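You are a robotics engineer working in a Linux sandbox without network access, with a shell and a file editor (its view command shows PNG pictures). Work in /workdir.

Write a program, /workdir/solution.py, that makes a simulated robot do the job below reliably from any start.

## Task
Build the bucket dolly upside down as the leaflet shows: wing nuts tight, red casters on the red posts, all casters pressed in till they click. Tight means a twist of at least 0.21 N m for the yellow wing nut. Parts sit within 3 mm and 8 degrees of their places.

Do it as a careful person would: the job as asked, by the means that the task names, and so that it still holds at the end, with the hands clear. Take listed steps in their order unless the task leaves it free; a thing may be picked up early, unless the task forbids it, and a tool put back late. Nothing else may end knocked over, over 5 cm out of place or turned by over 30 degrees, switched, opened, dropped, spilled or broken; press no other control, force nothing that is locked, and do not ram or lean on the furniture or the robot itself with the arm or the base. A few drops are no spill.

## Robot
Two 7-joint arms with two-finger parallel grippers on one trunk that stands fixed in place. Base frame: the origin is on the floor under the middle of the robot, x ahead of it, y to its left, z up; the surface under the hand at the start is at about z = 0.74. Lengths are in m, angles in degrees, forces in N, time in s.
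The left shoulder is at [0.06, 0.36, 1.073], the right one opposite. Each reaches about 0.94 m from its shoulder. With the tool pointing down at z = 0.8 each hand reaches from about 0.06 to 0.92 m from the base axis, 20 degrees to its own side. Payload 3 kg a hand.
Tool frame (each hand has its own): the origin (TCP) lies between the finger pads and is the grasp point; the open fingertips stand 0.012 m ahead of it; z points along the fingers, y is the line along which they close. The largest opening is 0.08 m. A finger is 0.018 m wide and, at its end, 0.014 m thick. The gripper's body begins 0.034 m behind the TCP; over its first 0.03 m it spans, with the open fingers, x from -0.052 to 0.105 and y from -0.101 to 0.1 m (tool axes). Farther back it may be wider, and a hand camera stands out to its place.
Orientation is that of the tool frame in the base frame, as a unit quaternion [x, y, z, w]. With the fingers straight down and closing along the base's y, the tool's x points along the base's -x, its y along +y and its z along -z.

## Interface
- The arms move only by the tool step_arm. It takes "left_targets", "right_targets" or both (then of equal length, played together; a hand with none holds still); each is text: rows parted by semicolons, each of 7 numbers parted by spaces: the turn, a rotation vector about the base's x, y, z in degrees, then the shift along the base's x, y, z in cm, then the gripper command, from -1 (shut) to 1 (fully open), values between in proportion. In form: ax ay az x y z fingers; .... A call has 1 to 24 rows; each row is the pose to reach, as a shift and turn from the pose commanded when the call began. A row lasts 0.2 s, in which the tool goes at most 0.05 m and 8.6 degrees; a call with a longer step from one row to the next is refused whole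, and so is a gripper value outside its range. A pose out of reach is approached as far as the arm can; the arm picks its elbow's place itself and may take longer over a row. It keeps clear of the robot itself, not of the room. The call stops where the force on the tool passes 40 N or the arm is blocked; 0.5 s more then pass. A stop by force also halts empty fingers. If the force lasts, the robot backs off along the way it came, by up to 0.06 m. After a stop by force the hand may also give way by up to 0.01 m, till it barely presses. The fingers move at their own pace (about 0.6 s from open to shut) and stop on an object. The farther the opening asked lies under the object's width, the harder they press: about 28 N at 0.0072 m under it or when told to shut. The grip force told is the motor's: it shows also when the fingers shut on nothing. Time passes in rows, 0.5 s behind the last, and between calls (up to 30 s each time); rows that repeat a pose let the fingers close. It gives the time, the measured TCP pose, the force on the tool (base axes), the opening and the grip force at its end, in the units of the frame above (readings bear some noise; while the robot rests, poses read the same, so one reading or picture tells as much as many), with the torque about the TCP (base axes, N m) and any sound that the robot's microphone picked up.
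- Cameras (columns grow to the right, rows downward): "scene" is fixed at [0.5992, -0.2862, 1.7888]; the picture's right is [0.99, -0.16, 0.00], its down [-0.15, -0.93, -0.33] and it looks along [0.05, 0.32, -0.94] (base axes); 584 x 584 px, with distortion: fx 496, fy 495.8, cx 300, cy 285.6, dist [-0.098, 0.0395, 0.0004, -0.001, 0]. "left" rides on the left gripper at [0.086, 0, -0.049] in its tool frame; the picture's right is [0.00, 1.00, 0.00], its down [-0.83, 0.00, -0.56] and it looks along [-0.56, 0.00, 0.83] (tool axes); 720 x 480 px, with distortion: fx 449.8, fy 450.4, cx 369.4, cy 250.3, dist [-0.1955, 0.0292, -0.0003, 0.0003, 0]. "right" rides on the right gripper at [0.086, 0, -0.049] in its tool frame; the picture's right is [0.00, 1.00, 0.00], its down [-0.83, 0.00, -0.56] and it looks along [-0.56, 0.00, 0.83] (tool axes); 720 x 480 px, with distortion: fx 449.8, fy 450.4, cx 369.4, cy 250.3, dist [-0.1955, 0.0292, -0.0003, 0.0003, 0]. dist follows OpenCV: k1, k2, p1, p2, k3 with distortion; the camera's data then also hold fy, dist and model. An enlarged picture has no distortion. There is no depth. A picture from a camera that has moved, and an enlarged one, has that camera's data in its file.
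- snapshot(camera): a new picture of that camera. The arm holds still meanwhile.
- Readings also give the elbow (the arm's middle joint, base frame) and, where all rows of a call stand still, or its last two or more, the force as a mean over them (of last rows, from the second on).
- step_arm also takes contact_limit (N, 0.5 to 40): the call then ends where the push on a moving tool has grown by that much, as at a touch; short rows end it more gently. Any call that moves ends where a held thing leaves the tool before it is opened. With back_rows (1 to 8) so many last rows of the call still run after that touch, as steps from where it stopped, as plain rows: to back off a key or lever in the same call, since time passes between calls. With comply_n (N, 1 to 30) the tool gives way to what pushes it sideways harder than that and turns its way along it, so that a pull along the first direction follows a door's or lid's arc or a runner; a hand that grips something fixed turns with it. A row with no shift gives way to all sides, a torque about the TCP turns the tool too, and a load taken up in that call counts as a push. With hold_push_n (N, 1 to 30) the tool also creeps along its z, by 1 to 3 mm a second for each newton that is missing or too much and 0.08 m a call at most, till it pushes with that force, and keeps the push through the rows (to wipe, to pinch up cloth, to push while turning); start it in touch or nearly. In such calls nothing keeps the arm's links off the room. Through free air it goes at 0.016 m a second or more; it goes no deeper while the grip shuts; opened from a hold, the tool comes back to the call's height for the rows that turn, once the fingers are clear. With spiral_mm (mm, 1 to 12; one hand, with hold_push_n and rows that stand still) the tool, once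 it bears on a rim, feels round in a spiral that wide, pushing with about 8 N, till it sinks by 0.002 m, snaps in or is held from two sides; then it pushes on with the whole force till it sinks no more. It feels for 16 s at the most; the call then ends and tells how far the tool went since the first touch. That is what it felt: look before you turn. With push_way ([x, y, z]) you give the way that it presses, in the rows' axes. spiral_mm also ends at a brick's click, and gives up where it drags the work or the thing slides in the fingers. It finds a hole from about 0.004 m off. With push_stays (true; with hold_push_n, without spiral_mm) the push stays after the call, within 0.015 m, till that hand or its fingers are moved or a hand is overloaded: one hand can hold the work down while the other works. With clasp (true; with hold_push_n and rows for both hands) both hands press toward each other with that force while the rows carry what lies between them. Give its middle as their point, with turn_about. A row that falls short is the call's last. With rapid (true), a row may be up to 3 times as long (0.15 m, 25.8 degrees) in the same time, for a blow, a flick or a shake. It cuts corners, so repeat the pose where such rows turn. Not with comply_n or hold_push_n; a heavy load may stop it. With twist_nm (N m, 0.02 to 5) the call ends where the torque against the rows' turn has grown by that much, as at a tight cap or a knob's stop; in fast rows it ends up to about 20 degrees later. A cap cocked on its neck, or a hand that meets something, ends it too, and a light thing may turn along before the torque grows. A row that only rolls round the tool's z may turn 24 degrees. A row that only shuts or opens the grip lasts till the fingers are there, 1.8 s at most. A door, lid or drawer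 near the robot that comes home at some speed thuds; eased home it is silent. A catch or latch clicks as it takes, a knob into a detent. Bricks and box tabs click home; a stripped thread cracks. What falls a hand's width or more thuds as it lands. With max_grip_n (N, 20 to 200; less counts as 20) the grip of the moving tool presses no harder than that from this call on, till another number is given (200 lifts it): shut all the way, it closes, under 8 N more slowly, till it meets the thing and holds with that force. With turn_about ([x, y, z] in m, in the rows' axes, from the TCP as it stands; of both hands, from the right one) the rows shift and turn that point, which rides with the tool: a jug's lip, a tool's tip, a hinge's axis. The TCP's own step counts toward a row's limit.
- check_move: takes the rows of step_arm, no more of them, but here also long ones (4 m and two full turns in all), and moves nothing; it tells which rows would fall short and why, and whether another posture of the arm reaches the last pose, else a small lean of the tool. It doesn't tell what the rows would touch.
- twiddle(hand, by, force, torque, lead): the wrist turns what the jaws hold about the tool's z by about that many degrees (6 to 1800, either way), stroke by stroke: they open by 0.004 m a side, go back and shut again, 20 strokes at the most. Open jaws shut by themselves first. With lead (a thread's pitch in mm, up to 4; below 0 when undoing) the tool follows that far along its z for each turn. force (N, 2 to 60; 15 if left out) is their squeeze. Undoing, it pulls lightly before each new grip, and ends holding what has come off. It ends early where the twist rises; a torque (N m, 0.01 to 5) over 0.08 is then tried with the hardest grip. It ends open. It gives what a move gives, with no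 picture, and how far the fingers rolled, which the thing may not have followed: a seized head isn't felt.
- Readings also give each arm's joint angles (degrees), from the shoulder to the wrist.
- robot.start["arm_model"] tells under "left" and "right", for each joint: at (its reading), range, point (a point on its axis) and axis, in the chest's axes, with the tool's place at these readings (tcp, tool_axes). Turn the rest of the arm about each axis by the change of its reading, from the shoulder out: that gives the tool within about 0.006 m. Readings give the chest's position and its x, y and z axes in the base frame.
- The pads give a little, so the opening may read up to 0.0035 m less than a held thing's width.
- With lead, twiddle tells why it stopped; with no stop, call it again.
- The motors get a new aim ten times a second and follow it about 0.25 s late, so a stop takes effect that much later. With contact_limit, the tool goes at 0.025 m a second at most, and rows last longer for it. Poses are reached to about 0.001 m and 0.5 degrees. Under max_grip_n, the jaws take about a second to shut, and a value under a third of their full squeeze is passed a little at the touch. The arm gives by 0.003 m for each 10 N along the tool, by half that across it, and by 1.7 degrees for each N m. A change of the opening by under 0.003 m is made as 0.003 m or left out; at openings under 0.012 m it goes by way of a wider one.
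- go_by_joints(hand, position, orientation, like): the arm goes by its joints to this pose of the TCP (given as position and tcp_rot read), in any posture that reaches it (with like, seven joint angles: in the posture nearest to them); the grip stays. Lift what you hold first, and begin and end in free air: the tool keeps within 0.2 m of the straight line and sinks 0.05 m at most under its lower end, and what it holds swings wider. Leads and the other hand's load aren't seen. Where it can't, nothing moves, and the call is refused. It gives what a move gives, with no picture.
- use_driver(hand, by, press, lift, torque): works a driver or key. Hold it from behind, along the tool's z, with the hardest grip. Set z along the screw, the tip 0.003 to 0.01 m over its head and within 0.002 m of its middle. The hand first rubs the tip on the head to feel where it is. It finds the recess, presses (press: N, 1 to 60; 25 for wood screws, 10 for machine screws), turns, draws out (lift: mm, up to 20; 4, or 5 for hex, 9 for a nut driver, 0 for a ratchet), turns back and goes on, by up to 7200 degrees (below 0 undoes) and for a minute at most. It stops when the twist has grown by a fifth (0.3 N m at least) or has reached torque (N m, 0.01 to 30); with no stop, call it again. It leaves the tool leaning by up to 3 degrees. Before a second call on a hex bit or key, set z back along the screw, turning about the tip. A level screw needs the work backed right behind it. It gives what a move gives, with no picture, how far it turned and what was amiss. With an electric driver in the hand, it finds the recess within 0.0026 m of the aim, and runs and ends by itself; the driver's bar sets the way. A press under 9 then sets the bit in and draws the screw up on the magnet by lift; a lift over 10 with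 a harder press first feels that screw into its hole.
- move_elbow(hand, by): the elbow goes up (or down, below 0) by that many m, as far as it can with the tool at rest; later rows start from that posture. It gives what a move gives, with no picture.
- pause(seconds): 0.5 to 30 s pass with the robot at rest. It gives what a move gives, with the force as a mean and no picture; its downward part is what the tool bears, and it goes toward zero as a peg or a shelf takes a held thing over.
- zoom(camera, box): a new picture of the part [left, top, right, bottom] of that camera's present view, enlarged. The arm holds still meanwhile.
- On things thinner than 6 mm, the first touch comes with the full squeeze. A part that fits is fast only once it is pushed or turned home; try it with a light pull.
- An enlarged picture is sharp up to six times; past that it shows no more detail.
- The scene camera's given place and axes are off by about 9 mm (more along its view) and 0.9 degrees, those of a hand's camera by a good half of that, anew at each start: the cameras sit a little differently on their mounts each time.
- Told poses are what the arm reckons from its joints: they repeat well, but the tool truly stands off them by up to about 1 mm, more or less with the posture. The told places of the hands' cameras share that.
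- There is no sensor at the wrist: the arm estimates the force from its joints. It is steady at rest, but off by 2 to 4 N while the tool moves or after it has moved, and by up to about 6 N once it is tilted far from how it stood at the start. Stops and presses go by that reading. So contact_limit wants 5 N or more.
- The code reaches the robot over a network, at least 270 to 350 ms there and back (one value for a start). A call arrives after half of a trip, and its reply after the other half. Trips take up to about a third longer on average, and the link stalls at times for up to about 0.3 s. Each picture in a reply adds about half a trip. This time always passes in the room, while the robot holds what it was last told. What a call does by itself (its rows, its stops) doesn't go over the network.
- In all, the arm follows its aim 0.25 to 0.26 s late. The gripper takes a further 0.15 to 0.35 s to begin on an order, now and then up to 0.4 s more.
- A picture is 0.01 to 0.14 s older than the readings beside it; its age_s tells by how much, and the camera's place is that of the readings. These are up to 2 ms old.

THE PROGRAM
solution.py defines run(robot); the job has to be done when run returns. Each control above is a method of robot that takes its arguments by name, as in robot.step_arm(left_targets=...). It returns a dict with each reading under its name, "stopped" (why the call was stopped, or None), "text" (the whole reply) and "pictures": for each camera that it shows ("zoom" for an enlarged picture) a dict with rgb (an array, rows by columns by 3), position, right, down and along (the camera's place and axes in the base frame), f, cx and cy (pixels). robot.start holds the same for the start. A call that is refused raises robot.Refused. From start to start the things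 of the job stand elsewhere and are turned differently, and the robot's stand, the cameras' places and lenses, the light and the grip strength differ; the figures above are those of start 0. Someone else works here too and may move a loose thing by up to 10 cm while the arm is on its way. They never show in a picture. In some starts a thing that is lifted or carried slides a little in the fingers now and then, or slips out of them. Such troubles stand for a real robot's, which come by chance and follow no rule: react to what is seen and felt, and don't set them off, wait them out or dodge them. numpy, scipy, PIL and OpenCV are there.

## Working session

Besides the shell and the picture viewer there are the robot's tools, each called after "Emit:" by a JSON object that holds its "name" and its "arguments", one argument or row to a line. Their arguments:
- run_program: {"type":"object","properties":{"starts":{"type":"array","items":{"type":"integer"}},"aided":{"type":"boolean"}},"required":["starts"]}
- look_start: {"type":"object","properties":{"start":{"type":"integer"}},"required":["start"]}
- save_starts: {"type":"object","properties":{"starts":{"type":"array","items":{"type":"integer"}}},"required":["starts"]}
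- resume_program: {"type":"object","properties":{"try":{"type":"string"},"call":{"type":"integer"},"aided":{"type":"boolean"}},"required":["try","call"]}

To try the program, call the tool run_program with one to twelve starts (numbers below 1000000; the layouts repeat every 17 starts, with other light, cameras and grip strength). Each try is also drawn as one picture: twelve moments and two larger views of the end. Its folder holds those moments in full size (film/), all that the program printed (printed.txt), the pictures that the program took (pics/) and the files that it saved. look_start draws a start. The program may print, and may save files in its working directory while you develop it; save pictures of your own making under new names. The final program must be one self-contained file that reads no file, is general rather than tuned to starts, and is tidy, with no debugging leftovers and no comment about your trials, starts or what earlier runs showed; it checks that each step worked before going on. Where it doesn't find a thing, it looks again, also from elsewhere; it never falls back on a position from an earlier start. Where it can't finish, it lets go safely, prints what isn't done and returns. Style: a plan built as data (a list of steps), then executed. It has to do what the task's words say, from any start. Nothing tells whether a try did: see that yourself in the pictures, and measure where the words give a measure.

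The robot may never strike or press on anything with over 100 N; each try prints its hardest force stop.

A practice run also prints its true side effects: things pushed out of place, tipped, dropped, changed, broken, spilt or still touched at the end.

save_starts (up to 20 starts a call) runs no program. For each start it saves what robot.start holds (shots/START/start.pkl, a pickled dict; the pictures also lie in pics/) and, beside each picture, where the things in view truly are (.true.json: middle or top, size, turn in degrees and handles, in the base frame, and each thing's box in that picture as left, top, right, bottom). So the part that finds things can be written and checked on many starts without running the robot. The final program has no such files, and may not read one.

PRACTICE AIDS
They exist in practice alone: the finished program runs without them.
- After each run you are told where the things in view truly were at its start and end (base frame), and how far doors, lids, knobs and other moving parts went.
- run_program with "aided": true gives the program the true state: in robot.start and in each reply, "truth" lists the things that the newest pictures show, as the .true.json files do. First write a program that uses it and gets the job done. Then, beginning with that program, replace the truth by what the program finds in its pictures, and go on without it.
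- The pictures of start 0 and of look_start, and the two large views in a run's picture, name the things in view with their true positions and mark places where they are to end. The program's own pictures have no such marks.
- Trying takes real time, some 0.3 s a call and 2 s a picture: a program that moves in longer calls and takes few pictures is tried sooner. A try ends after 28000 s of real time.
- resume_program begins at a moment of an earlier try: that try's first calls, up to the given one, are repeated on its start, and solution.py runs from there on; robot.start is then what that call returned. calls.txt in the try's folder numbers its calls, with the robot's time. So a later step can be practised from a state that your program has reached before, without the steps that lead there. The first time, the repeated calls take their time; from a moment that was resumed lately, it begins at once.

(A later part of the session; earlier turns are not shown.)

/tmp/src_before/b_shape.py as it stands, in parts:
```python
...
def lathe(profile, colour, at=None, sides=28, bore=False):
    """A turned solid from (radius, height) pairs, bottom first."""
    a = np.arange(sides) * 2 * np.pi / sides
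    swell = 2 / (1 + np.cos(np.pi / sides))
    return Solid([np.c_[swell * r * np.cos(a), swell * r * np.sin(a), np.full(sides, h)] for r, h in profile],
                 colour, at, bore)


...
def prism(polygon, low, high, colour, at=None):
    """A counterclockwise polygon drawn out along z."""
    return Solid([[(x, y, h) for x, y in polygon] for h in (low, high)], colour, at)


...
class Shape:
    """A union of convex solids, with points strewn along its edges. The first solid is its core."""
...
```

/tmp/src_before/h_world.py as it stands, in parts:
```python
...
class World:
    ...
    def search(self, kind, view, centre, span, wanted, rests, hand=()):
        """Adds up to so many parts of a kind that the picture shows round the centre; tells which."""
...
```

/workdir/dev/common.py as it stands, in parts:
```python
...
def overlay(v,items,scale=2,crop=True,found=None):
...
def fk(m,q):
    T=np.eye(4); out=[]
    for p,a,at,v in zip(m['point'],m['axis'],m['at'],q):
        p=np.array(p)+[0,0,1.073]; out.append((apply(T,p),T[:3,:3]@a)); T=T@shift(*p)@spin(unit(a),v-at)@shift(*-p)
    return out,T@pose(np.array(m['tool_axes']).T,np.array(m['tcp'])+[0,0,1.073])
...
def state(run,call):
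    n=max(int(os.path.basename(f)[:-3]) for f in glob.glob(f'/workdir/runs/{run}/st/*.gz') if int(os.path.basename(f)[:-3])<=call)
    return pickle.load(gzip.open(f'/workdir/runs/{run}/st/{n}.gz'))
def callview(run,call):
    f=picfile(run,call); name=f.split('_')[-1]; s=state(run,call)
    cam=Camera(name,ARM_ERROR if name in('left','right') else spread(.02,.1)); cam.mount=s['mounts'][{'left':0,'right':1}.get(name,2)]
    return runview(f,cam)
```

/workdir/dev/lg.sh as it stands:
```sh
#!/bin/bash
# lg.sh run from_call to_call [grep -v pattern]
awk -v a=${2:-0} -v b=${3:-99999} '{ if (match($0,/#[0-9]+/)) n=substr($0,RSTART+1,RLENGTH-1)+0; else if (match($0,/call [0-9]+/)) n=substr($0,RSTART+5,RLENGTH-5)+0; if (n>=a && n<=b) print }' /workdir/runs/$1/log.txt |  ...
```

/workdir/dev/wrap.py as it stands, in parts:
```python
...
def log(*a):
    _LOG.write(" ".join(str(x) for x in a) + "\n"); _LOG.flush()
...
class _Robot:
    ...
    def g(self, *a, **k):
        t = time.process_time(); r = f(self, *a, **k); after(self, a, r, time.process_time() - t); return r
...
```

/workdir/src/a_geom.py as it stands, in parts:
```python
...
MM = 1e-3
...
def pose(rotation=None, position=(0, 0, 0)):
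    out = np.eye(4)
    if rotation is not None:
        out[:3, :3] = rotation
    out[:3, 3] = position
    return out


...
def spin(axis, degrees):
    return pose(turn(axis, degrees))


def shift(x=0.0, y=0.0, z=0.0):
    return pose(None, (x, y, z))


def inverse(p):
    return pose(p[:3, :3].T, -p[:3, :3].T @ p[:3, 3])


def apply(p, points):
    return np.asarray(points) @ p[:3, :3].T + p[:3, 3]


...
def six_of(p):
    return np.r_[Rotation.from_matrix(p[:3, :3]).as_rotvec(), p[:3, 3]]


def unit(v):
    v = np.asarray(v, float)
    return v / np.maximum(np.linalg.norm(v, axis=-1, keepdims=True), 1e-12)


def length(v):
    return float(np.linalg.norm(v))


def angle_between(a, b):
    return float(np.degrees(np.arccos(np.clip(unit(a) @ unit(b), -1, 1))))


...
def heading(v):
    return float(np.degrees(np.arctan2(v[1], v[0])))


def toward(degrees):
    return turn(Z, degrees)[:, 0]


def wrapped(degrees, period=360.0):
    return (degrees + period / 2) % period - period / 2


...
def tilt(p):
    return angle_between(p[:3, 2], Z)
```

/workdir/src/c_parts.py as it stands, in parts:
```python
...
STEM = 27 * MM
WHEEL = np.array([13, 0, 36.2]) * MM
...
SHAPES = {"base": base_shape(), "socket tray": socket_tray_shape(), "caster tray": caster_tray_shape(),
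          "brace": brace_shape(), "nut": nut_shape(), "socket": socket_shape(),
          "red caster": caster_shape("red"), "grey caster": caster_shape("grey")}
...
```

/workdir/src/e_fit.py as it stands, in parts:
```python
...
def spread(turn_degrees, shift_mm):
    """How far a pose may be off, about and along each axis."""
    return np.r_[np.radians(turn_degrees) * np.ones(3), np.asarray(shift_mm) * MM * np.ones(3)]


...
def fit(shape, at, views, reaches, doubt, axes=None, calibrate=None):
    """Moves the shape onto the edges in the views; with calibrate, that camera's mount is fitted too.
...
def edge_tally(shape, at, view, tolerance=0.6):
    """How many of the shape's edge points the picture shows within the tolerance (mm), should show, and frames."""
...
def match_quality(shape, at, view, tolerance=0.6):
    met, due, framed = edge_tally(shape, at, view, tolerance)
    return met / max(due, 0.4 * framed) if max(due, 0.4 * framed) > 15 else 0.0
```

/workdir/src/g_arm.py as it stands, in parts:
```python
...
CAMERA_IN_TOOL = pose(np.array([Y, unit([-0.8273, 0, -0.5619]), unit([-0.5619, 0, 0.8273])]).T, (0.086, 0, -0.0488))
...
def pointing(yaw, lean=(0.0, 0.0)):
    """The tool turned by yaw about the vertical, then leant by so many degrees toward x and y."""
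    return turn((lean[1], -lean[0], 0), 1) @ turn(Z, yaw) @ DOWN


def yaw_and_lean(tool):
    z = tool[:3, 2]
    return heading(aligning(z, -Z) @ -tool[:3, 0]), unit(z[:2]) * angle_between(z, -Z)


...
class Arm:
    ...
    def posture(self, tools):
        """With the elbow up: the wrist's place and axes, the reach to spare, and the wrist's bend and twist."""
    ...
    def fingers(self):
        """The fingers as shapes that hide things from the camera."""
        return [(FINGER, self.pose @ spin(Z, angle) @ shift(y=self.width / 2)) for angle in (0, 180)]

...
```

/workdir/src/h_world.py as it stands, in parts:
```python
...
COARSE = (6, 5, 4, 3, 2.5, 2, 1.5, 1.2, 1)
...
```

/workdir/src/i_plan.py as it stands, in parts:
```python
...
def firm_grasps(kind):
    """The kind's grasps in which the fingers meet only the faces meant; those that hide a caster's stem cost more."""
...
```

```bash
cd /workdir/dev; cat mont.py; python mont.py 3 0.7 ../runs/020_start5/ov/0179.jpg ../runs/020_start5/ov/0186.jpg ../runs/020_start5/ov/0230.jpg ../runs/020_start5/ov/0237.jpg ../runs/020_start5/ov/0274.jpg ../runs/020_start5/ov/0150.jpg
```

```text
import sys,cv2,numpy as np
def mont(ims,cols=3,scale=1.0,out='/workdir/dev/v.png'):
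    ims=[cv2.resize(i,None,fx=scale,fy=scale,interpolation=cv2.INTER_AREA if scale<1 else cv2.INTER_CUBIC) for i in ims]
    h=max(i.shape[0] for i in ims); w=max(i.shape[1] for i in ims)
    ims=[cv2.copyMakeBorder(i,0,h-i.shape[0],0,w-i.shape[1],cv2.BORDER_CONSTANT) for i in ims]
    cols=min(cols,len(ims))
    while len(ims)%cols: ims.append(ims[0]*0)
    cv2.imwrite(out,np.vstack([np.hstack(ims[i:i+cols]) for i in range(0,len(ims),cols)]))
if __name__=='__main__':
    ims=[]
    for f in sys.argv[3:]:
        im=cv2.imread(f); cv2.putText(im,f.split('/')[-1][:-4],(4,20),0,.7,(0,255,255),2); ims.append(im)
    mont(ims,int(sys.argv[1]),float(sys.argv[2]))[ WARN:0@0.037] global loadsave.cpp:275 findDecoder imread_('../runs/020_start5/ov/0179.jpg'): can't open/read file: check file path/integrity
[ WARN:0@0.051] global loadsave.cpp:275 findDecoder imread_('../runs/020_start5/ov/0230.jpg'): can't open/read file: check file path/integrity
[ WARN:0@0.055] global loadsave.cpp:275 findDecoder imread_('../runs/020_start5/ov/0274.jpg'): can't open/read file: check file path/integrity
Traceback (most recent call last):
  File "/workdir/dev/mont.py", line 13, in <module>
    mont(ims,int(sys.argv[1]),float(sys.argv[2]))
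    ~~~~^^^^^^^^^^^^^^^^^^^^^^^^^^^^^^^^^^^^^^^^^
  File "/workdir/dev/mont.py", line 3, in mont
    ims=[cv2.resize(i,None,fx=scale,fy=scale,interpolation=cv2.INTER_AREA if scale<1 else cv2.INTER_CUBIC) for i in ims]
         ~~~~~~~~~~^^^^^^^^^^^^^^^^^^^^^^^^^^^^^^^^^^^^^^^^^^^^^^^^^^^^^^^^^^^^^^^^^^^^^^^^^^^^^^^^^^^^^^^
cv2.error: OpenCV(4.12.0) /io/opencv/modules/imgproc/src/resize.cpp:4208: error: (-215:Assertion failed) !ssize.empty() in function 'resize'
```

```bash
cd /workdir/dev; o=../runs/020_start5/ov; python mont.py 3 0.7 $o/0180.jpg $o/0186.jpg $o/0231.jpg $o/0237.jpg $o/0275.jpg $o/0295.jpg
```

```text
(no output)
```

View /workdir/dev/v.png

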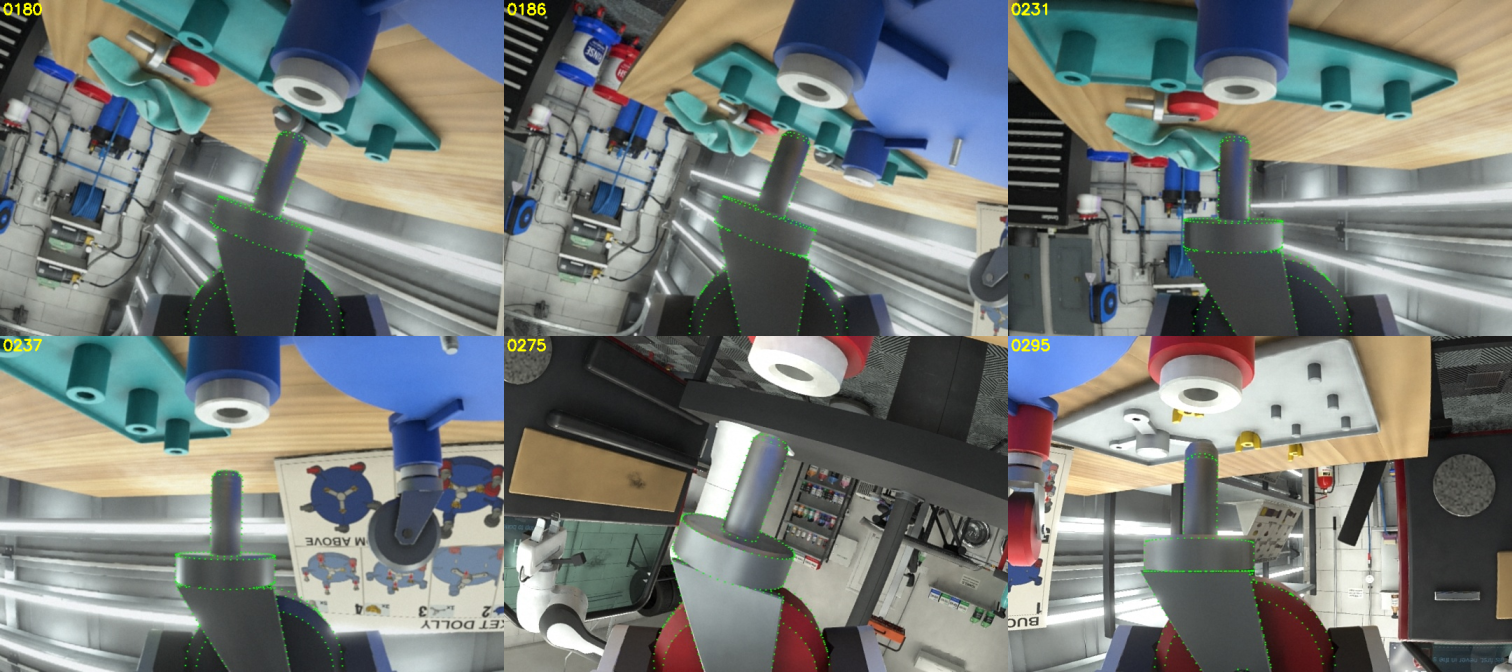

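```bash
cd /workdir; W=300 dev/lg.sh 020_start5 253 270; sed -n 255,262p runs/020_start5/calls.txt; cat dev/t17.py; python - <<'E'
import pickle
s=pickle.load(open('shots/0/start.pkl','rb'))
import pprint; pprint.pprint(s['arm_model']['right'],width=200)
E
```

```text
  held q 0.83 turn [-0.1, -0.1, -0.6] shift [0.7, 0.0, -0.6] err [-0.1, 1.0, 0.3] t91 joints [0.0, 66.0, -12.0, 58.0, 12.0, 57.0, -176.0]
  review  | base [683.6, -93.9, 738.2] yaw -175.5 tilt 0.0 [0s]
  place a free spot c10.1 r (0.833,-0.452,0.766) lean 1@-69 tw -125 bend 56 sl 24 t91 [0s]
    #255 step r 1 {cl: 6}   p [0.8328, -0.451, 0.7671] yaw 164.7 F [-0.1, 1.1, 0.2] Tz 0.14 w 0.0488
  review caster t:0.69 red cast:0.84 | base [683.6, -93.9, 738.2] yaw -175.5 tilt 0.0 [0s]
  seen red caster q 0.84 [854.4, -482.9, 754.6] yaw -165.4 tilt 90.0 err [-0.6, 0.9, -1.3] t90 hand yaw 164.7
== stand the casters in the sockets, red on red [call 258, t 672, real 1694, cpu 184]
  pick red caster c7.7 w50/59 r (0.832,-0.449,0.758) lean 40@-75 tw -24 bend 51 sl 41 part [854.4, -482.9, 754.6] yaw -165.4 tilt 90.0 [0s]
    #259 step r 9 {} STOP 9 (right hand): the arm was blocked (forearm on something outside); the commanded pose is now t snap p [0.8222, -0.408, 0.8148] yaw 107.4 F [1.2, 3.4, 0.7] Tz -0.14 w 0.0589
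  TROUBLE STOP 9 (right hand): the arm was blocked (forearm on something outside)
== get clear [call 259, t 676, real 1703, cpu 184]
== find the parts [call 261, t 679, real 1714, cpu 184]
== stand the casters in the sockets, red on red [call 267, t 691, real 1764, cpu 193]
  pick red caster c11.6 w50/59 r (0.832,-0.449,0.758) lean 42@-76 tw -23 bend 53 sl 38 part [854.4, -483.3, 755.9] yaw -166.1 tilt 91.7 [2s]
  review red cast:0.90 | base [683.0, -97.4, 739.1] yaw -176.9 tilt 0.0 [0s]
  seen red caster q 0.90 [854.6, -482.8, 755.0] yaw -165.3 tilt 90.0 err [-0.4, 1.0, -1.0] t90 hand yaw 104.5
  pick red caster c9.1 w50/59 r (0.832,-0.449,0.758) lean 30@-56 tw -48 bend 33 sl 64 part [854.6, -482.8, 755.0] yaw -165.3 tilt 90.0 [0s]
255 668.5 s step_arm
256 670.0 s step_arm
257 671.8 s step_arm
258 672.1 s snapshot
259 675.8 s step_arm
260 676.9 s step_arm
261 678.6 s step_arm
262 683.7 s step_arm
from common import *
print({k:len(s.points) for k,s in SHAPES.items()}); print([float(round(g.cost,1)) for g in firm_grasps('red caster')[:34]])
class A: pass
def test(run,call,kind,within,width):
    v=callview(run,call); arm=A(); arm.pose=v.told@inverse(CAMERA_IN_TOOL); arm.width=width; arm.fingers=lambda:Arm.fingers(arm)
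    ims=[]
    for off in (np.eye(4),spin(Y,12),spin(Y,-12),shift(.004,0,.003),spin(Y,-25)@shift(0,0,-.003)):
        j=A(); j.load=Load(arm,kind,off@within,width); t=time.time(); Job.settle_load(j,v); d=six_of(j.load.within@inverse(within))
        print(call,kind,np.degrees(d[:3]).round(1),(d[3:]*1e3).round(1),round(likeness(SHAPES[kind],arm.pose@j.load.within,v),2),round(time.time()-t,1)); ims.append(overlay(v,[(SHAPES[kind],arm.pose@j.load.within)]))
    return ims
W=inverse(grasps((9,0,33),30,[0],[0],3)[1].at)
ims=test('019_start1',375,'red caster',W,.0304)[:1]+test('019_start1',362,'grey caster',W,.0304)[:1]
cv2.imwrite('v.png',np.hstack([cv2.resize(i,(int(i.shape[1]*500/i.shape[0]),500)) for i in ims]))
{'at': [16.73, 6.26, 5.59, 119.5, -0.78, 54.21, 22.73],
 'axis': [[0.0, 0.0, 1.0], [-0.2879, 0.9577, 0.0], [0.1045, 0.0314, 0.994], [-0.3793, 0.9252, 0.0106], [0.7487, 0.3137, -0.584], [-0.3866, 0.9222, -0.0004], [0.0011, 0.0, -1.0]],
 'point': [[0.06, -0.36, 0.0], [0.06, -0.36, 0.0], [0.093, -0.3501, 0.3141], [0.1689, -0.3189, 0.3052], [0.5012, -0.1808, 0.1479], [0.5012, -0.1808, 0.1479], [0.5825, -0.1468, 0.041]],
 'range': [[-164.0, 164.0], [-99.0, 99.0], [-164.0, 164.0], [6.0, 174.0], [-164.0, 164.0], [-33.0, 179.0], [-209.0, 119.0]],
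 'slides': [False, False, False, False, False, False, False],
 'tcp': [0.5826, -0.1468, -0.059],
 'tool_axes': [[-1.0, -0.0003, -0.0011], [-0.0003, 1.0, 0.0], [0.0011, 0.0, -1.0]]}
```

```bash
cd /workdir/dev; cat > t18.py <<'E'
from common import *
S=pickle.load(open('/workdir/shots/0/start.pkl','rb'))
class Fake:
    start={f'{h}_{k}':v for h in('left','right') for k,v in dict(tcp_rot=[0,1,0,0],position=[.6,0,1],width=.08,gripper_force=0,ft_force=[0,0,0]).items()}
    for h in('left','right'): start[h+'_joint angles']=[0]*7
A={h[0]:Arm(Fake,h) for h in('left','right')}; M={h[0]:S['arm_model'][h] for h in('left','right')}
def swivel(h,q):
    J,T=fk(M[h],q); s=J[0][0]; e=J[3][0]; w=J[4][0]; a=unit(w-s); up=unit(Z-a[2]*a); side=np.cross(a,up); d=e-s
    return np.degrees(np.arctan2(d@side,d@up)),J,T
if __name__=='__main__':
  for run in sys.argv[1:]:
    h=None
    for l in open(f'/workdir/runs/{run}/log.txt'):
        m=re.match(r'\s+(pick|place) .* ([lr]) \(',l)
        if m: h=m[2]
        m=re.search(r'joints (\[.*\])',l)
        if m:
            q=json.loads(m[1]); sw,J,T=swivel(h,q); p=A[h].posture(T); y,le=yaw_and_lean(T)
            rel=wrapped(heading(le)-heading(T[:3,3]-A[h].shoulder))
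            print(h,f"lean {length(le):3.0f} rel {rel:5.0f} tw {p.twist:5.0f} sl {p.slack*1e3:4.0f} swivel {sw:5.0f} hinge err {angle_between(J[5][1],p.hinge):4.0f} hz {J[5][1][2]:5.2f} model {p.hinge[2]:5.2f} wrist dz {(J[4][0][2]-p.wrist[2])*1e3:4.0f}",q)
E
OMP_NUM_THREADS=1 python t18.py 020_start5 020_start8 | awk '$3>15 || $11>25 || $11<-25'
```

```text
r lean  16 rel    -7 tw  -129 sl   14 swivel    27 hinge err   12 hz -0.10 model -0.04 wrist dz    1 [-12.0, 77.0, 27.0, 48.0, -37.0, 45.0, -162.0]
r lean  29 rel   -11 tw  -117 sl   10 swivel    32 hinge err   13 hz -0.26 model -0.16 wrist dz    4 [42.0, 83.0, 31.0, 42.0, -53.0, 35.0, -149.0]
l lean  19 rel   -51 tw   -38 sl  129 swivel   -26 hinge err   33 hz -0.25 model -0.33 wrist dz  -15 [-26.0, 54.0, 32.0, 98.0, -19.0, 25.0, -50.0]
l lean  20 rel     3 tw    46 sl    7 swivel   -15 hinge err    6 hz  0.06 model  0.02 wrist dz    0 [36.0, 72.0, 16.0, 42.0, -20.0, 48.0, 7.0]
l lean  41 rel   -46 tw    72 sl  281 swivel    -1 hinge err    1 hz -0.29 model -0.30 wrist dz    1 [-6.0, 30.0, 2.0, 132.0, 108.0, 31.0, 26.0]
l lean  49 rel   -32 tw   -56 sl  109 swivel    -3 hinge err    4 hz -0.73 model -0.74 wrist dz    4 [21.0, 43.0, 5.0, 90.0, 81.0, 22.0, -105.0]
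l lean  40 rel  -113 tw    86 sl   57 swivel   -14 hinge err    6 hz -0.47 model -0.41 wrist dz   -4 [-2.0, 61.0, 16.0, 74.0, 20.0, 70.0, 47.0]
l lean  53 rel   -32 tw   -17 sl   41 swivel   -44 hinge err   37 hz -0.62 model -0.79 wrist dz  -42 [11.0, 71.0, 47.0, 71.0, -7.0, 11.0, -25.0]
l lean  54 rel   -28 tw   -56 sl  166 swivel   -41 hinge err   77 hz -0.60 model -0.66 wrist dz  -88 [-7.0, 54.0, 53.0, 117.0, -7.0, -14.0, -24.0]
l lean  39 rel  -176 tw    48 sl  103 swivel    -2 hinge err    1 hz -0.04 model -0.02 wrist dz   -0 [0.0, 50.0, 3.0, 89.0, 0.0, 80.0, 4.0]
l lean  50 rel   -29 tw   -33 sl   37 swivel   -38 hinge err   31 hz -0.56 model -0.75 wrist dz  -33 [15.0, 68.0, 41.0, 68.0, -4.0, 13.0, -47.0]
l lean  50 rel    31 tw   130 sl   46 swivel    36 hinge err   28 hz  0.64 model  0.76 wrist dz  -31 [71.0, 65.0, -40.0, 73.0, -6.0, 12.0, 57.0]
r lean  30 rel   -50 tw   -47 sl   65 swivel    -1 hinge err    0 hz -0.49 model -0.49 wrist dz   -0 [-4.0, 61.0, -1.0, 76.0, -45.0, 32.0, -92.0]
r lean  63 rel   108 tw  -115 sl   66 swivel    37 hinge err   15 hz  0.75 model  0.60 wrist dz  -16 [-11.0, 60.0, 44.0, 79.0, 17.0, 84.0, -145.0]
r lean  31 rel   -19 tw   -97 sl   28 swivel     7 hinge err    5 hz -0.34 model -0.31 wrist dz    2 [50.0, 70.0, 7.0, 58.0, -34.0, 26.0, -137.0]
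r lean  40 rel   -39 tw   -53 sl   20 swivel   -13 hinge err    5 hz -0.63 model -0.63 wrist dz   -5 [63.0, 75.0, -13.0, 55.0, -37.0, 27.0, -103.0]
r lean  50 rel    28 tw   -84 sl  219 swivel    16 hinge err   12 hz  0.48 model  0.60 wrist dz   10 [5.0, 29.0, 34.0, 116.0, 110.0, 11.0, -141.0]
l lean  10 rel   -51 tw    -7 sl   16 swivel   -30 hinge err   12 hz -0.12 model -0.14 wrist dz   -2 [26.0, 72.0, 32.0, 50.0, -26.0, 58.0, -40.0]
l lean  11 rel   -56 tw   -21 sl   41 swivel   -30 hinge err   15 hz -0.14 model -0.17 wrist dz   -4 [7.0, 58.0, 36.0, 65.0, -24.0, 59.0, -51.0]
r lean  30 rel    78 tw   -55 sl   13 swivel     1 hinge err    0 hz  0.49 model  0.49 wrist dz   -0 [6.0, 69.0, 1.0, 49.0, 33.0, 63.0, -100.0]
r lean  31 rel     0 tw    44 sl    7 swivel   -19 hinge err    8 hz  0.08 model  0.01 wrist dz    1 [40.0, 71.0, -20.0, 42.0, 25.0, 39.0, -9.0]
l lean  40 rel    60 tw   -13 sl  115 swivel    31 hinge err   21 hz  0.64 model  0.55 wrist dz  -19 [-104.0, -59.0, 144.0, 97.0, -25.0, 22.0, -79.0]
l lean  53 rel   -86 tw   -62 sl  139 swivel    26 hinge err    6 hz -0.54 model -0.59 wrist dz    5 [-128.0, -43.0, 140.0, 98.0, 77.0, 87.0, -113.0]
l lean  53 rel  -100 tw   -71 sl  173 swivel    29 hinge err    9 hz -0.39 model -0.50 wrist dz    6 [-136.0, -41.0, 133.0, 106.0, 69.0, 95.0, -125.0]
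l lean  39 rel    59 tw   -15 sl  115 swivel   -10 hinge err    3 hz  0.54 model  0.55 wrist dz    2 [35.0, 52.0, 12.0, 92.0, -77.0, 44.0, -57.0]
l lean  53 rel   -79 tw   -55 sl  110 swivel   -45 hinge err   24 hz -0.78 model -0.65 wrist dz  -27 [-44.0, 58.0, 56.0, 95.0, 11.0, 48.0, -76.0]
r lean  16 rel   -67 tw    74 sl   10 swivel     2 hinge err    1 hz -0.28 model -0.28 wrist dz    0 [19.0, 74.0, 2.0, 46.0, -21.0, 56.0, 30.0]
r lean  31 rel   -35 tw   -50 sl  119 swivel     6 hinge err    8 hz -0.52 model -0.51 wrist dz    6 [-3.0, 52.0, 8.0, 92.0, -70.0, 23.0, -87.0]
r lean  59 rel   101 tw   -91 sl   92 swivel    50 hinge err   24 hz  0.80 model  0.60 wrist dz  -26 [-21.0, 64.0, 58.0, 89.0, 5.0, 71.0, -112.0]
```

```bash
cd /workdir/dev; cat > t19.py <<'E'
from t18 import *
def ik(h,T,sw,q0):
    def f(q):
        s,J,F=swivel(h,q); d=six_of(inverse(T)@F); return np.r_[d[:3]*100,d[3:]*1000,(s-sw)]
    return optimize.least_squares(f,q0).x
st=state('020_start5',258); base=st['base']
T=pose(pointing(107.4,40*toward(-75)[:2]),(0.8222,-0.408,0.8148))
cs=[(n,base@at) for n,at in st['built'] if 'caster' in n]
for n,at in cs: print(n,apply(at,WHEEL))
for sw in (-45,-30,-15,0,15,30,45):
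    q=ik('r',T,sw,np.array([-4,61,-1,76,-45,32,-92.])); s,J,F=swivel('r',q)
    w=J[4][0]; z=J[4][1]; y=J[5][1]; R=np.array([np.cross(y,z),y,z])
    print(sw,q.round(),'wrist',w,'hinge',y,[ (R@(apply(at,WHEEL)-w)*1e3).round() for n,at in cs if n in('caster 1','caster 2')])
p=A['r'].posture(T); print(p)
E
OMP_NUM_THREADS=1 python t19.py
```

```text
caster 2 [ 0.8157 -0.1384  0.8507]
caster 3 [0.765  0.0286 0.8512]
caster 5 [ 0.5695 -0.1376  0.8521]
caster 1 [ 0.6978 -0.2161  0.85  ]
-45 [ 36.  70. -48.  77.   6.  43. -97.] wrist [ 0.7016 -0.2966  0.9685] hinge [-0.1153  0.7593 -0.6404] [array([-93., 182., 100.]), array([ 23., 137.,  33.])]
-30 [ 27.  62. -34.  76. -15.  43. -86.] wrist [ 0.705  -0.3088  0.9792] hinge [-0.2968  0.7093 -0.6393] [array([-116.,  170.,  124.]), array([  4., 150.,  52.])]
-15 [ 15.  58. -18.  75. -34.  47. -77.] wrist [ 0.7102 -0.3183  0.988 ] hinge [-0.4416  0.6477 -0.6208] [array([-124.,  155.,  151.]), array([ -9., 157.,  69.])]
0 [  3.  57.  -0.  74. -51.  53. -71.] wrist [ 0.715  -0.3244  0.994 ] hinge [-0.5371  0.5944 -0.5984] [array([-117.,  142.,  177.]), array([-12., 160.,  84.])]
15 [ -8.  58.  18.  72. -66.  61. -67.] wrist [ 0.7184 -0.328   0.9976] hinge [-0.5931  0.5576 -0.5807] [array([-99., 133., 199.]), array([ -7., 160.,  95.])]
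30 [-18.  63.  34.  72. -80.  69. -65.] wrist [ 0.7203 -0.3297  0.9994] hinge [-0.6204  0.5379 -0.5707] [array([-72., 128., 215.]), array([  4., 160., 100.])]
45 [-26.  69.  49.  72. -93.  77. -65.] wrist [ 0.7207 -0.33    0.9997] hinge [-0.626   0.5337 -0.5685] [array([-42., 127., 223.]), array([ 18., 160., 100.])]
Posture(wrist=array([ 0.7149, -0.3244,  0.9939]), forearm=array([ 0.7636,  0.0415, -0.6443]), hinge=array([-0.5359,  0.5952, -0.5988]), slack=np.float64(0.05876091857198451), bend=array(53.5002), twist=np.float64(-26.078484334193547))
```

```bash
cd /workdir/dev; cat > t20.py <<'E'
from common import *
class A: pass
def test(run,call,kind,width):
    v=callview(run,call); arm=A(); arm.pose=v.told@inverse(CAMERA_IN_TOOL); arm.width=width; arm.fingers=lambda:Arm.fingers(arm)
    G=[g for g in firm_grasps(kind) if abs(g.width-width)<.003]
    W=min((inverse(g.at) for g in G),key=lambda w:tilt(arm.pose@w)); shape=SHAPES[kind]; axes=arm.pose[:3,:3]; v.blockers=arm.fingers()
    print(call,'nominal tilt',tilt(arm.pose@W)); ims=[]
    def rep(at,name):
        d=six_of(inverse(arm.pose)@at@inverse(W)); met,due,_=edge_tally(shape,at,v); tip=apply(at,(0,0,-STEM))-apply(arm.pose@W,(0,0,-STEM))
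        print('  ',name,np.degrees(d[:3]).round(1),'tip',(tip*1e3).round(1),f'met {met:.1f} due {due:.1f} ev {met-.35*due:.1f}')
    rep(arm.pose@W,'nom'); ims.append(overlay(v,[(shape,arm.pose@W)]))
    at=fit(shape, arm.pose @ W, [v], COARSE[3:], spread((1.5, 2.5, 1.5), (1.2, 0.5, 1.2)), axes); rep(at,'fit'); ims.append(overlay(v,[(shape,at)]))
    for angle, drop in itertools.product((0, -10, 10), (0, 6 * MM)):
        start = shift(z=-drop) @ arm.pose @ spin(Y, angle) @ W
        at = fit(shape, start, [v], COARSE, spread((4, 5, 4), (6, 1, 6)), axes); rep(at,(angle,drop))
    return ims
ims=test('020_start5',295,'red caster',.0495)+test('020_start5',231,'grey caster',.0491)
cv2.imwrite('v.png',np.hstack([cv2.resize(i,(int(i.shape[1]*600/i.shape[0]),600)) for i in ims]))
E
OMP_NUM_THREADS=1 python t20.py
```

```text
295 nominal tilt 0.0814623691343339
   nom [ 0.  0. -0.] tip [0. 0. 0.] met 69.9 due 160.6 ev 13.7
   fit [-0.   0.5  0. ] tip [-0.5 -0.7 -0.3] met 78.9 due 174.3 ev 17.9
   (0, 0) [-1.   1.1 -0.5] tip [-1.9 -2.3 -0.4] met 79.9 due 169.0 ev 20.8
   (0, 0.006) [-1.6 -0.9  0.4] tip [-1.2 -0.6 -5.4] met 63.9 due 181.9 ev 0.2
   (-10, 0) [-0.9 -7.7  1.5] tip [1.2 6.6 1.9] met 68.0 due 142.8 ev 18.0
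   (-10, 0.006) [ -2.4 -10.3   1.8] tip [ 1.8  8.9 -5.2] met 71.0 due 168.1 ev 12.2
   (10, 0) [ 0.9 10.1  1.2] tip [-4.6 -8.5 -1. ] met 77.1 due 173.4 ev 16.4
   (10, 0.006) [-0.4 12.5 -0.6] tip [ -6.7 -14.9  -3.3] met 68.3 due 177.3 ev 6.3
231 nominal tilt 0.19881356093742036
   nom [0. 0. 0.] tip [0. 0. 0.] met 70.9 due 186.0 ev 5.8
   fit [ 0.3 -1.1 -0.3] tip [-0.  -1.   0.3] met 75.9 due 185.8 ev 10.9
   (0, 0) [-1.3 -1.9  2.5] tip [ 3.5 -3.3  0.9] met 71.1 due 190.8 ev 4.3
   (0, 0.006) [-1.9 -2.1  3.5] tip [ 4.6 -4.  -7. ] met 106.0 due 240.1 ev 22.0
   (-10, 0) [ -0.6 -11.1   2.9] tip [  7.1 -14.8   4.4] met 55.8 due 161.8 ev -0.8
   (-10, 0.006) [ -1.  -10.1   0.9] tip [  5.  -11.4  -4.3] met 64.6 due 168.0 ev 5.8
   (10, 0) [-1.2 10.5  1.7] tip [-2.8 13.8 -1.9] met 72.6 due 187.2 ev 7.1
   (10, 0.006) [1.  8.  0.1] tip [-3.7 10.3 -6.9] met 63.9 due 211.0 ev -9.9
```

View /workdir/dev/v.png

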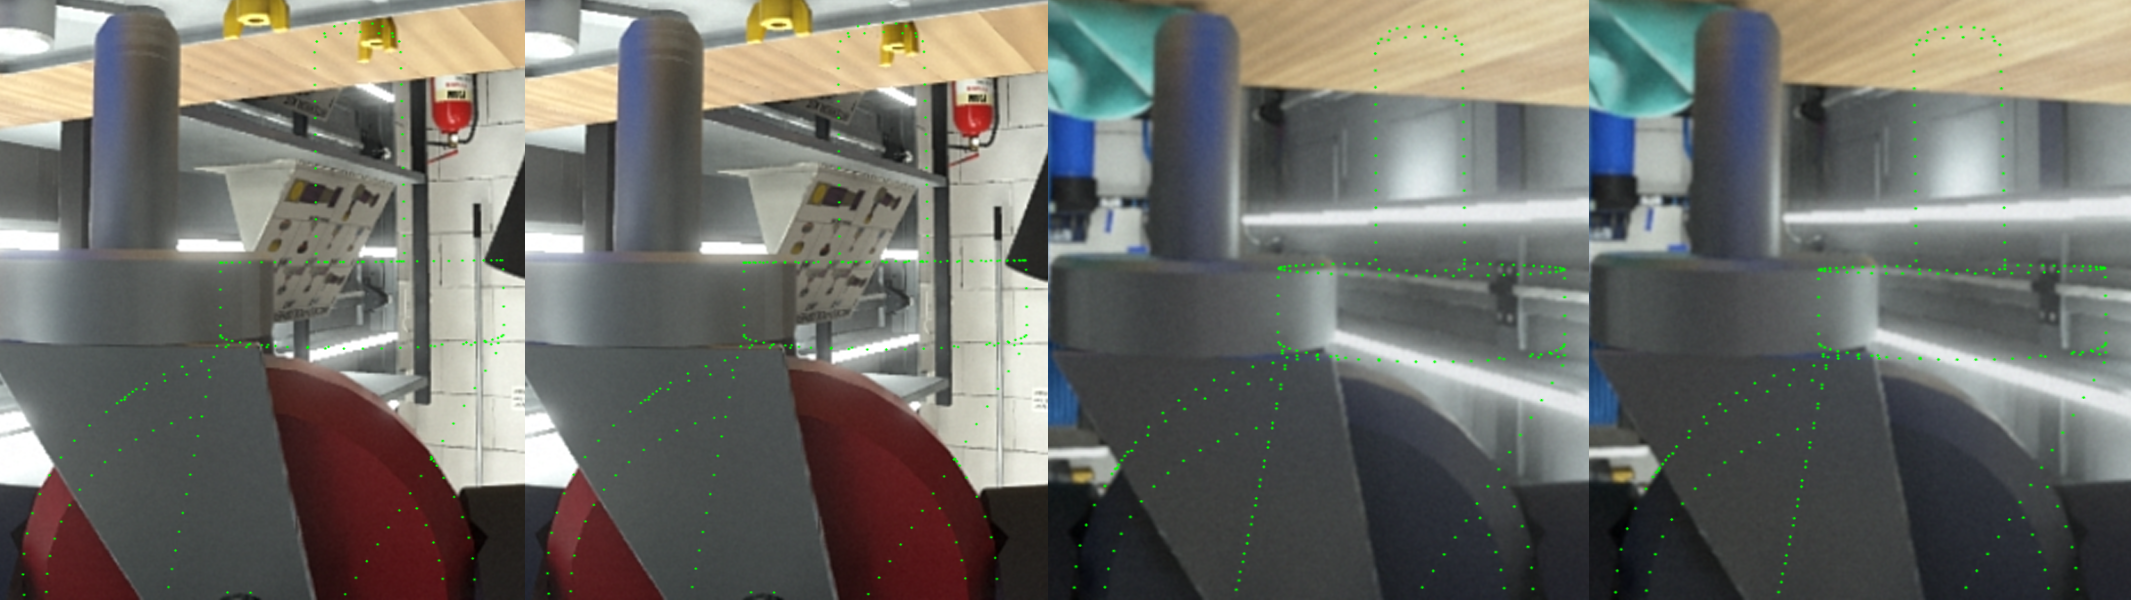

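```bash
cd /workdir/dev; python - <<'E'
s=open('t20.py').read()
s=s.replace("W=min((inverse(g.at) for g in G),key=lambda w:tilt(arm.pose@w)); shape=SHAPES[kind]; axes=arm.pose[:3,:3]; v.blockers=arm.fingers()","shape=SHAPES[kind]; axes=arm.pose[:3,:3]; v.blockers=arm.fingers(); W=max((inverse(g.at) for g in G if tilt(arm.pose@inverse(g.at))<3),key=lambda w:match_quality(shape,arm.pose@w,v,1.5))")
open('t20.py','w').write(s)
E
OMP_NUM_THREADS=1 python t20.py
```

```text
295 nominal tilt 0.0814623691343339
   nom [ 0.  0. -0.] tip [0. 0. 0.] met 149.4 due 181.3 ev 86.0
   fit [ 0.7 -0.2  0.6] tip [-0.2 -0.5 -0.3] met 158.9 due 181.2 ev 95.4
   (0, 0) [0.6 2.2 1.2] tip [-1.6 -2.2 -0.9] met 162.4 due 189.0 ev 96.2
   (0, 0.006) [-1.3 -2.  -0.5] tip [-0.   0.2 -5.1] met 87.7 due 218.8 ev 11.1
   (-10, 0) [ 1.7 -5.5  0.5] tip [2.5 3.1 1.3] met 170.6 due 192.8 ev 103.1
   (-10, 0.006) [ -2.  -10.3  -1.7] tip [ 4.8  8.2 -6.2] met 81.4 due 185.3 ev 16.5
   (10, 0) [0.5 2.5 1.2] tip [-1.8 -2.5 -0.9] met 161.6 due 189.0 ev 95.4
   (10, 0.006) [-0.1  4.8  0.9] tip [-2.8 -3.8 -1.5] met 158.5 due 197.1 ev 89.5
231 nominal tilt 0.19881356093742036
   nom [0. 0. 0.] tip [0. 0. 0.] met 116.2 due 170.7 ev 56.5
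   fit [0.3 0.  0.3] tip [ 0.2  0.1 -0.3] met 138.1 due 170.6 ev 78.4
   (0, 0) [0.5 0.4 0.9] tip [ 0.3  0.9 -0.5] met 144.4 due 172.6 ev 84.0
   (0, 0.006) [-1.8 -1.   0. ] tip [ 0.7  0.5 -5.8] met 78.6 due 182.7 ev 14.7
   (-10, 0) [ 0.5 -3.5 -0. ] tip [ 0.9 -2.6  0.6] met 125.5 due 157.3 ev 70.4
   (-10, 0.006) [ -1.3 -11.6  -0.5] tip [  3.7 -11.1  -4.2] met 81.8 due 164.5 ev 24.3
   (10, 0) [0.5 3.5 1.5] tip [-0.3  3.6 -1.2] met 137.5 due 174.2 ev 76.5
   (10, 0.006) [0.2 8.8 1.9] tip [-1.6  8.5 -2.6] met 116.7 due 177.0 ev 54.7
```

View /workdir/dev/v.png

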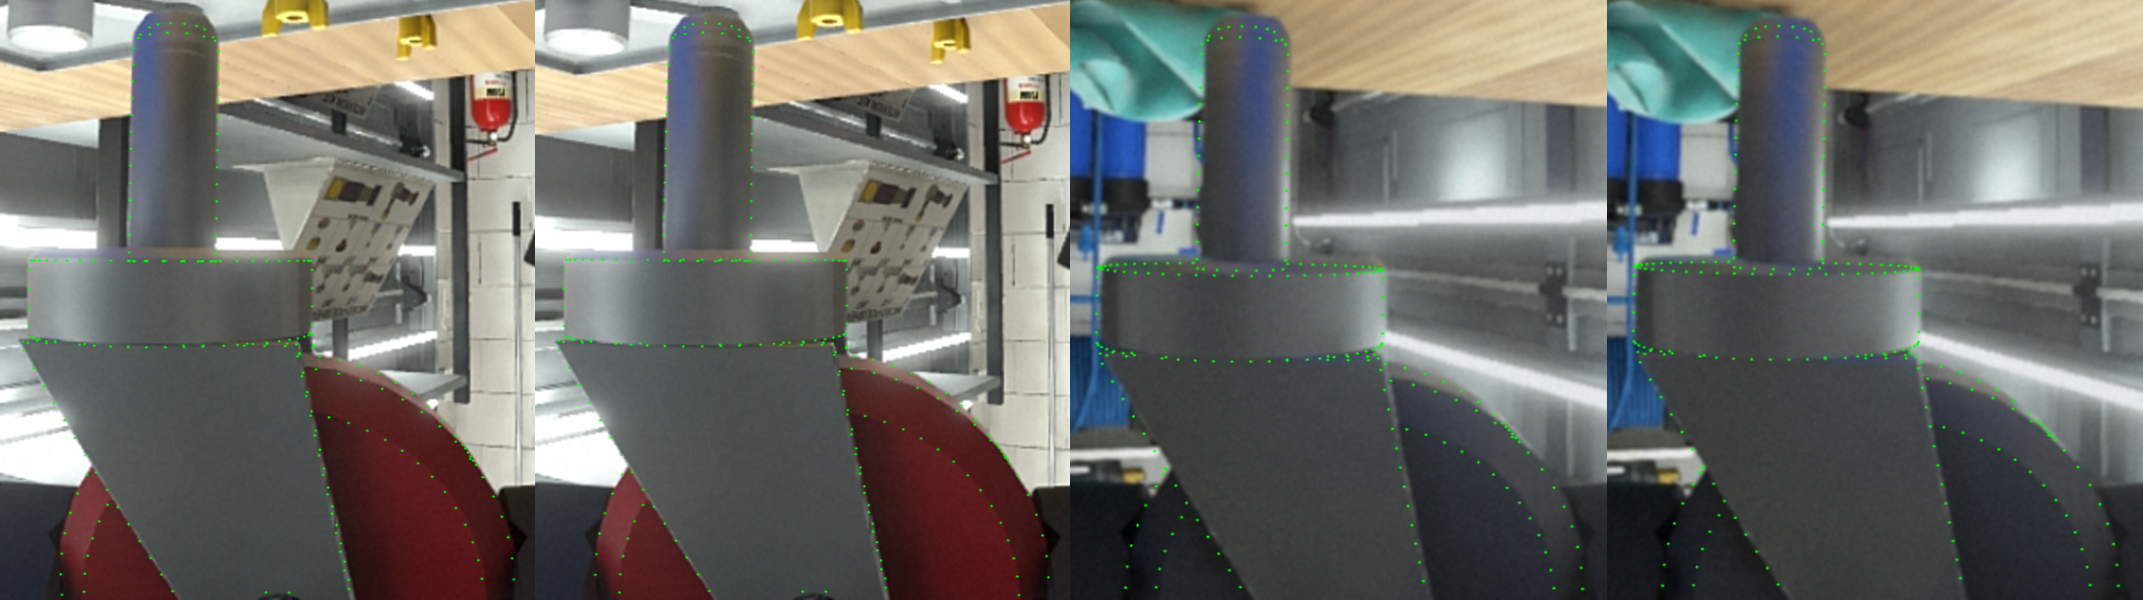

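```bash
cd /workdir/dev; grep -B3 "held" ../runs/020_start8/log.txt | grep -E "snapshot|held|place" | cut -c1-120 | tail -42; cat > t21.py <<'E'
from common import *
def cshape(colour,p):
    axle = shift(*WHEEL) @ spin(X, 90)
    plate = [(-12.8, p['top']), (15, p['top']), (21, 37.1), (17.1, 42.9), (8.9, 42.9), (5.2, 37.1)]
    return Shape([lathe([(p['wr']-p['wc'], -10), (p['wr'], -10+p['wc']), (p['wr'], 10-p['wc']), (p['wr']-p['wc'], 10)], colour, axle, 32),
                  lathe([(p['tr'], p['tip']), (p['sr'], p['tip']+p['ch']), (p['sr'], p['bot'])], "grey", sides=14), lathe([(p['cr']-p['cc'], p['bot']),(p['cr'], p['bot']+p['cc']), (p['cr'], p['top'])], "grey"),
                  lathe([(3.6, -15), (3.6, 15)], "grey", axle, 10),
                  prism(plate, 11.6, 14, "grey", spin(X, 90)), prism(plate, -14, -11.6, "grey", spin(X, 90))], 2)
class A: pass
V=[]
for run,call,kind in [('020_start5',c,k) for c,k in((150,'red'),(180,'grey'),(186,'grey'),(231,'grey'),(237,'grey'),(275,'red'),(295,'red'))]:
    v=callview(run,call); arm=A(); arm.pose=v.told@inverse(CAMERA_IN_TOOL); arm.width=.0491; v.blockers=Arm.fingers(arm); shape=SHAPES[kind+' caster']
    W=max((inverse(g.at) for g in firm_grasps(kind+' caster') if g.width>.045 and tilt(arm.pose@inverse(g.at))<6),key=lambda w:match_quality(shape,arm.pose@w,v,1.5))
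    V.append((v,kind,arm.pose,W))
def score(p,show=False):
    S={k:cshape(k,p) for k in('red','grey')}; tot=0
    for v,k,T,W in V:
        at=fit(S[k], T@W, [v], COARSE[3:], spread((1.5, 2.5, 1.5), (1.2, 0.5, 1.2)), T[:3,:3]); met,due,_=edge_tally(S[k],at,v,.3); tot+=met/due
        if show: print(np.degrees(six_of(inverse(T)@at@inverse(W))[:3]).round(1),round(met/due,2))
    return tot/len(V)
p=dict(tip=-28,ch=1.5,tr=3.6,sr=5,bot=-1,cc=1,cr=16,top=8.2,wr=25,wc=4); best=score(p,1)
for step in(.5,.25):
  for k in p:
    for s in(-1,1):
        while True:
            q=dict(p); q[k]+=s*step
            if q['cc']<.2: break
            v=score(q)
            if v>best+.001: best,p=v,q
            else: break
  print(p,best)
score(p,1)
E
OMP_NUM_THREADS=1 python t21.py
```

```text
  place socket 3 c0.6 l (0.581,0.181,0.818) lean 0@-66 tw 6 bend 28 sl 254 t0 [0s]
    #63 snapshot {'camera': 'left'}
  held q 0.96 turn [-0.2, -0.2, -0.0] shift [-0.3, 0.1, -0.2] err [-0.9, 0.6, 0.7] t0 joints [-14.0, 23.0, 32.0, 126.0, 
  place socket 4 c1.0 l (0.587,0.020,0.818) lean 0@-66 tw 20 bend 36 sl 178 t0 [0s]
    #77 snapshot {'camera': 'left'}
  held q 0.95 turn [-0.0, -0.1, 0.0] shift [0.5, -0.0, 0.1] err [-0.1, 0.9, 0.2] t0 joints [4.0, 35.0, 31.0, 109.0, -26.
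  place socket 5 c0.9 l (0.738,-0.023,0.818) lean 0@-67 tw 16 bend 60 sl 27 t0 [0s]
    #91 snapshot {'camera': 'left'}
  held q 0.94 turn [0.1, -0.2, 0.0] shift [-0.6, -0.0, -0.5] err [-1.3, 1.3, 0.8] t0 joints [15.0, 61.0, 25.0, 59.0, -24
  place socket 1 c1.0 l (0.827,0.110,0.817) lean 10@-57 tw 0 bend 52 sl 24 t0 [0s]
    #105 snapshot {'camera': 'left'}
  held q 0.81 turn [0.1, 2.6, 0.1] shift [1.6, -0.1, 0.1] err [-0.6, -0.2, 0.3] t0 joints [2.0, 64.0, 27.0, 57.0, -21.0,
  place caster 5 c1.7 l (0.739,-0.031,0.851) lean 10@-88 tw -21 bend 54 sl 41 t0 [0s]
    #119 snapshot {'camera': 'left'}
  held q 0.90 turn [0.3, 0.2, -0.0] shift [0.2, -0.2, -0.4] err [-0.6, 0.2, 1.8] t0 joints [7.0, 58.0, 36.0, 65.0, -24.0
  place caster 1 c3.9 r (0.820,0.103,0.851) lean 30@32 tw 44 bend 35 sl 4 t0 [0s]
    #134 snapshot {'camera': 'right'}
  held q 0.88 turn [-0.4, 0.9, -0.4] shift [0.8, 0.3, 0.6] err [-0.4, 0.1, 0.9] t0 joints [40.0, 71.0, -20.0, 42.0, 25.0
  place a free spot c12.0 r (0.601,-0.092,0.764) lean 4@161 tw -98 bend 33 sl 184 t91 [0s]
    #149 snapshot {'camera': 'right'}
  held q 0.85 turn [-0.0, 0.1, -0.1] shift [-0.4, -0.1, 0.4] err [-0.1, 0.5, -0.9] t91 joints [26.0, 36.0, 0.0, 112.0, 5
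  place caster 4 c6.1 l (0.600,0.022,0.853) lean 53@-119 tw -65 bend 68 sl 136 t0 [0s]
    #165 snapshot {'camera': 'left'}
  held q 0.85 turn [-0.3, 0.2, -0.2] shift [0.4, 0.1, -0.8] err [-0.2, 2.1, 0.9] t0 joints [-128.0, -43.0, 140.0, 98.0, 
  place caster 3 c6.2 l (0.594,0.180,0.853) lean 53@-119 tw -74 bend 74 sl 168 t0 [0s]
    #171 snapshot {'camera': 'left'}
  held q 0.86 turn [0.1, -0.2, 0.1] shift [-0.2, -0.0, 0.2] err [-0.1, 1.3, 1.5] t0 joints [-136.0, -41.0, 133.0, 106.0,
  place a free spot c12.8 r (0.632,-0.286,0.767) lean 6@107 tw 116 bend 28 sl 216 t91 [0s]
    #187 snapshot {'camera': 'right'}
  held q 0.86 turn [0.3, -0.2, -0.2] shift [-2.0, -0.1, -0.9] err [1.0, -0.7, -0.5] t91 joints [9.0, 33.0, -2.0, 119.0, 
  place a free spot c11.7 r (0.601,-0.092,0.760) lean 1@-0 tw -88 bend 27 sl 196 t91 [0s]
    #201 snapshot {'camera': 'right'}
  held q 0.86 turn [-0.4, 0.4, 0.0] shift [-0.3, -0.0, -0.7] err [-0.9, -0.5, -0.5] t91 joints [-10.0, 44.0, 36.0, 112.0
  place caster 2 c6.1 l (0.742,0.242,0.853) lean 53@-89 tw -58 bend 65 sl 106 t0 [0s]
    #219 snapshot {'camera': 'left'}
  held q 0.87 turn [0.4, -0.3, -0.1] shift [-0.4, -0.2, -0.2] err [-0.4, 1.0, 1.1] t0 joints [-44.0, 58.0, 56.0, 95.0, 1
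  place a free spot c12.1 r (0.782,-0.302,0.763) lean 11@-30 tw 90 bend 31 sl 102 t91 [0s]
    #235 snapshot {'camera': 'right'}
  held q 0.82 turn [-0.1, 0.1, -0.4] shift [-0.2, 0.2, -0.5] err [-0.4, -0.1, -1.0] t91 joints [6.0, 50.0, -0.0, 89.0, -
  place caster 4 c7.4 r (0.579,0.012,0.853) lean 60@137 tw -94 bend 86 sl 87 t0 [0s]
    #249 snapshot {'camera': 'right'}
  held q 0.88 turn [0.2, 1.3, 0.7] shift [1.2, 0.3, -1.5] err [-0.0, -0.3, 0.0] t0 joints [-21.0, 64.0, 58.0, 89.0, 5.0,
[ 0.5 -0.3  0. ] 0.75
[ 0.2 -0.  -0.1] 0.74
[ 0.1 -0.1 -0.1] 0.76
[ 0.2 -0.2  0.2] 0.73
[0.4 0.3 0.3] 0.76
[ 0.   0.2 -0.2] 0.88
[ 0.7 -0.4  0.5] 0.83
{'tip': -28, 'ch': 1.5, 'tr': 4.1, 'sr': 5, 'bot': -1, 'cc': 1, 'cr': 16, 'top': 8.2, 'wr': 25, 'wc': 4} 0.789962446576107
{'tip': -28, 'ch': 1.5, 'tr': 4.1, 'sr': 5, 'bot': -1, 'cc': 1, 'cr': 16, 'top': 7.949999999999999, 'wr': 25, 'wc': 4} 0.7923198053898588
[ 0.5 -0.4  0. ] 0.76
[ 0.1 -0.  -0.2] 0.76
[ 0.1 -0.1 -0.1] 0.79
[ 0.3 -0.1  0.2] 0.73
[0.4 0.2 0.3] 0.78
[-0.   0.1 -0.3] 0.87
[ 0.7 -0.2  0.4] 0.86
```

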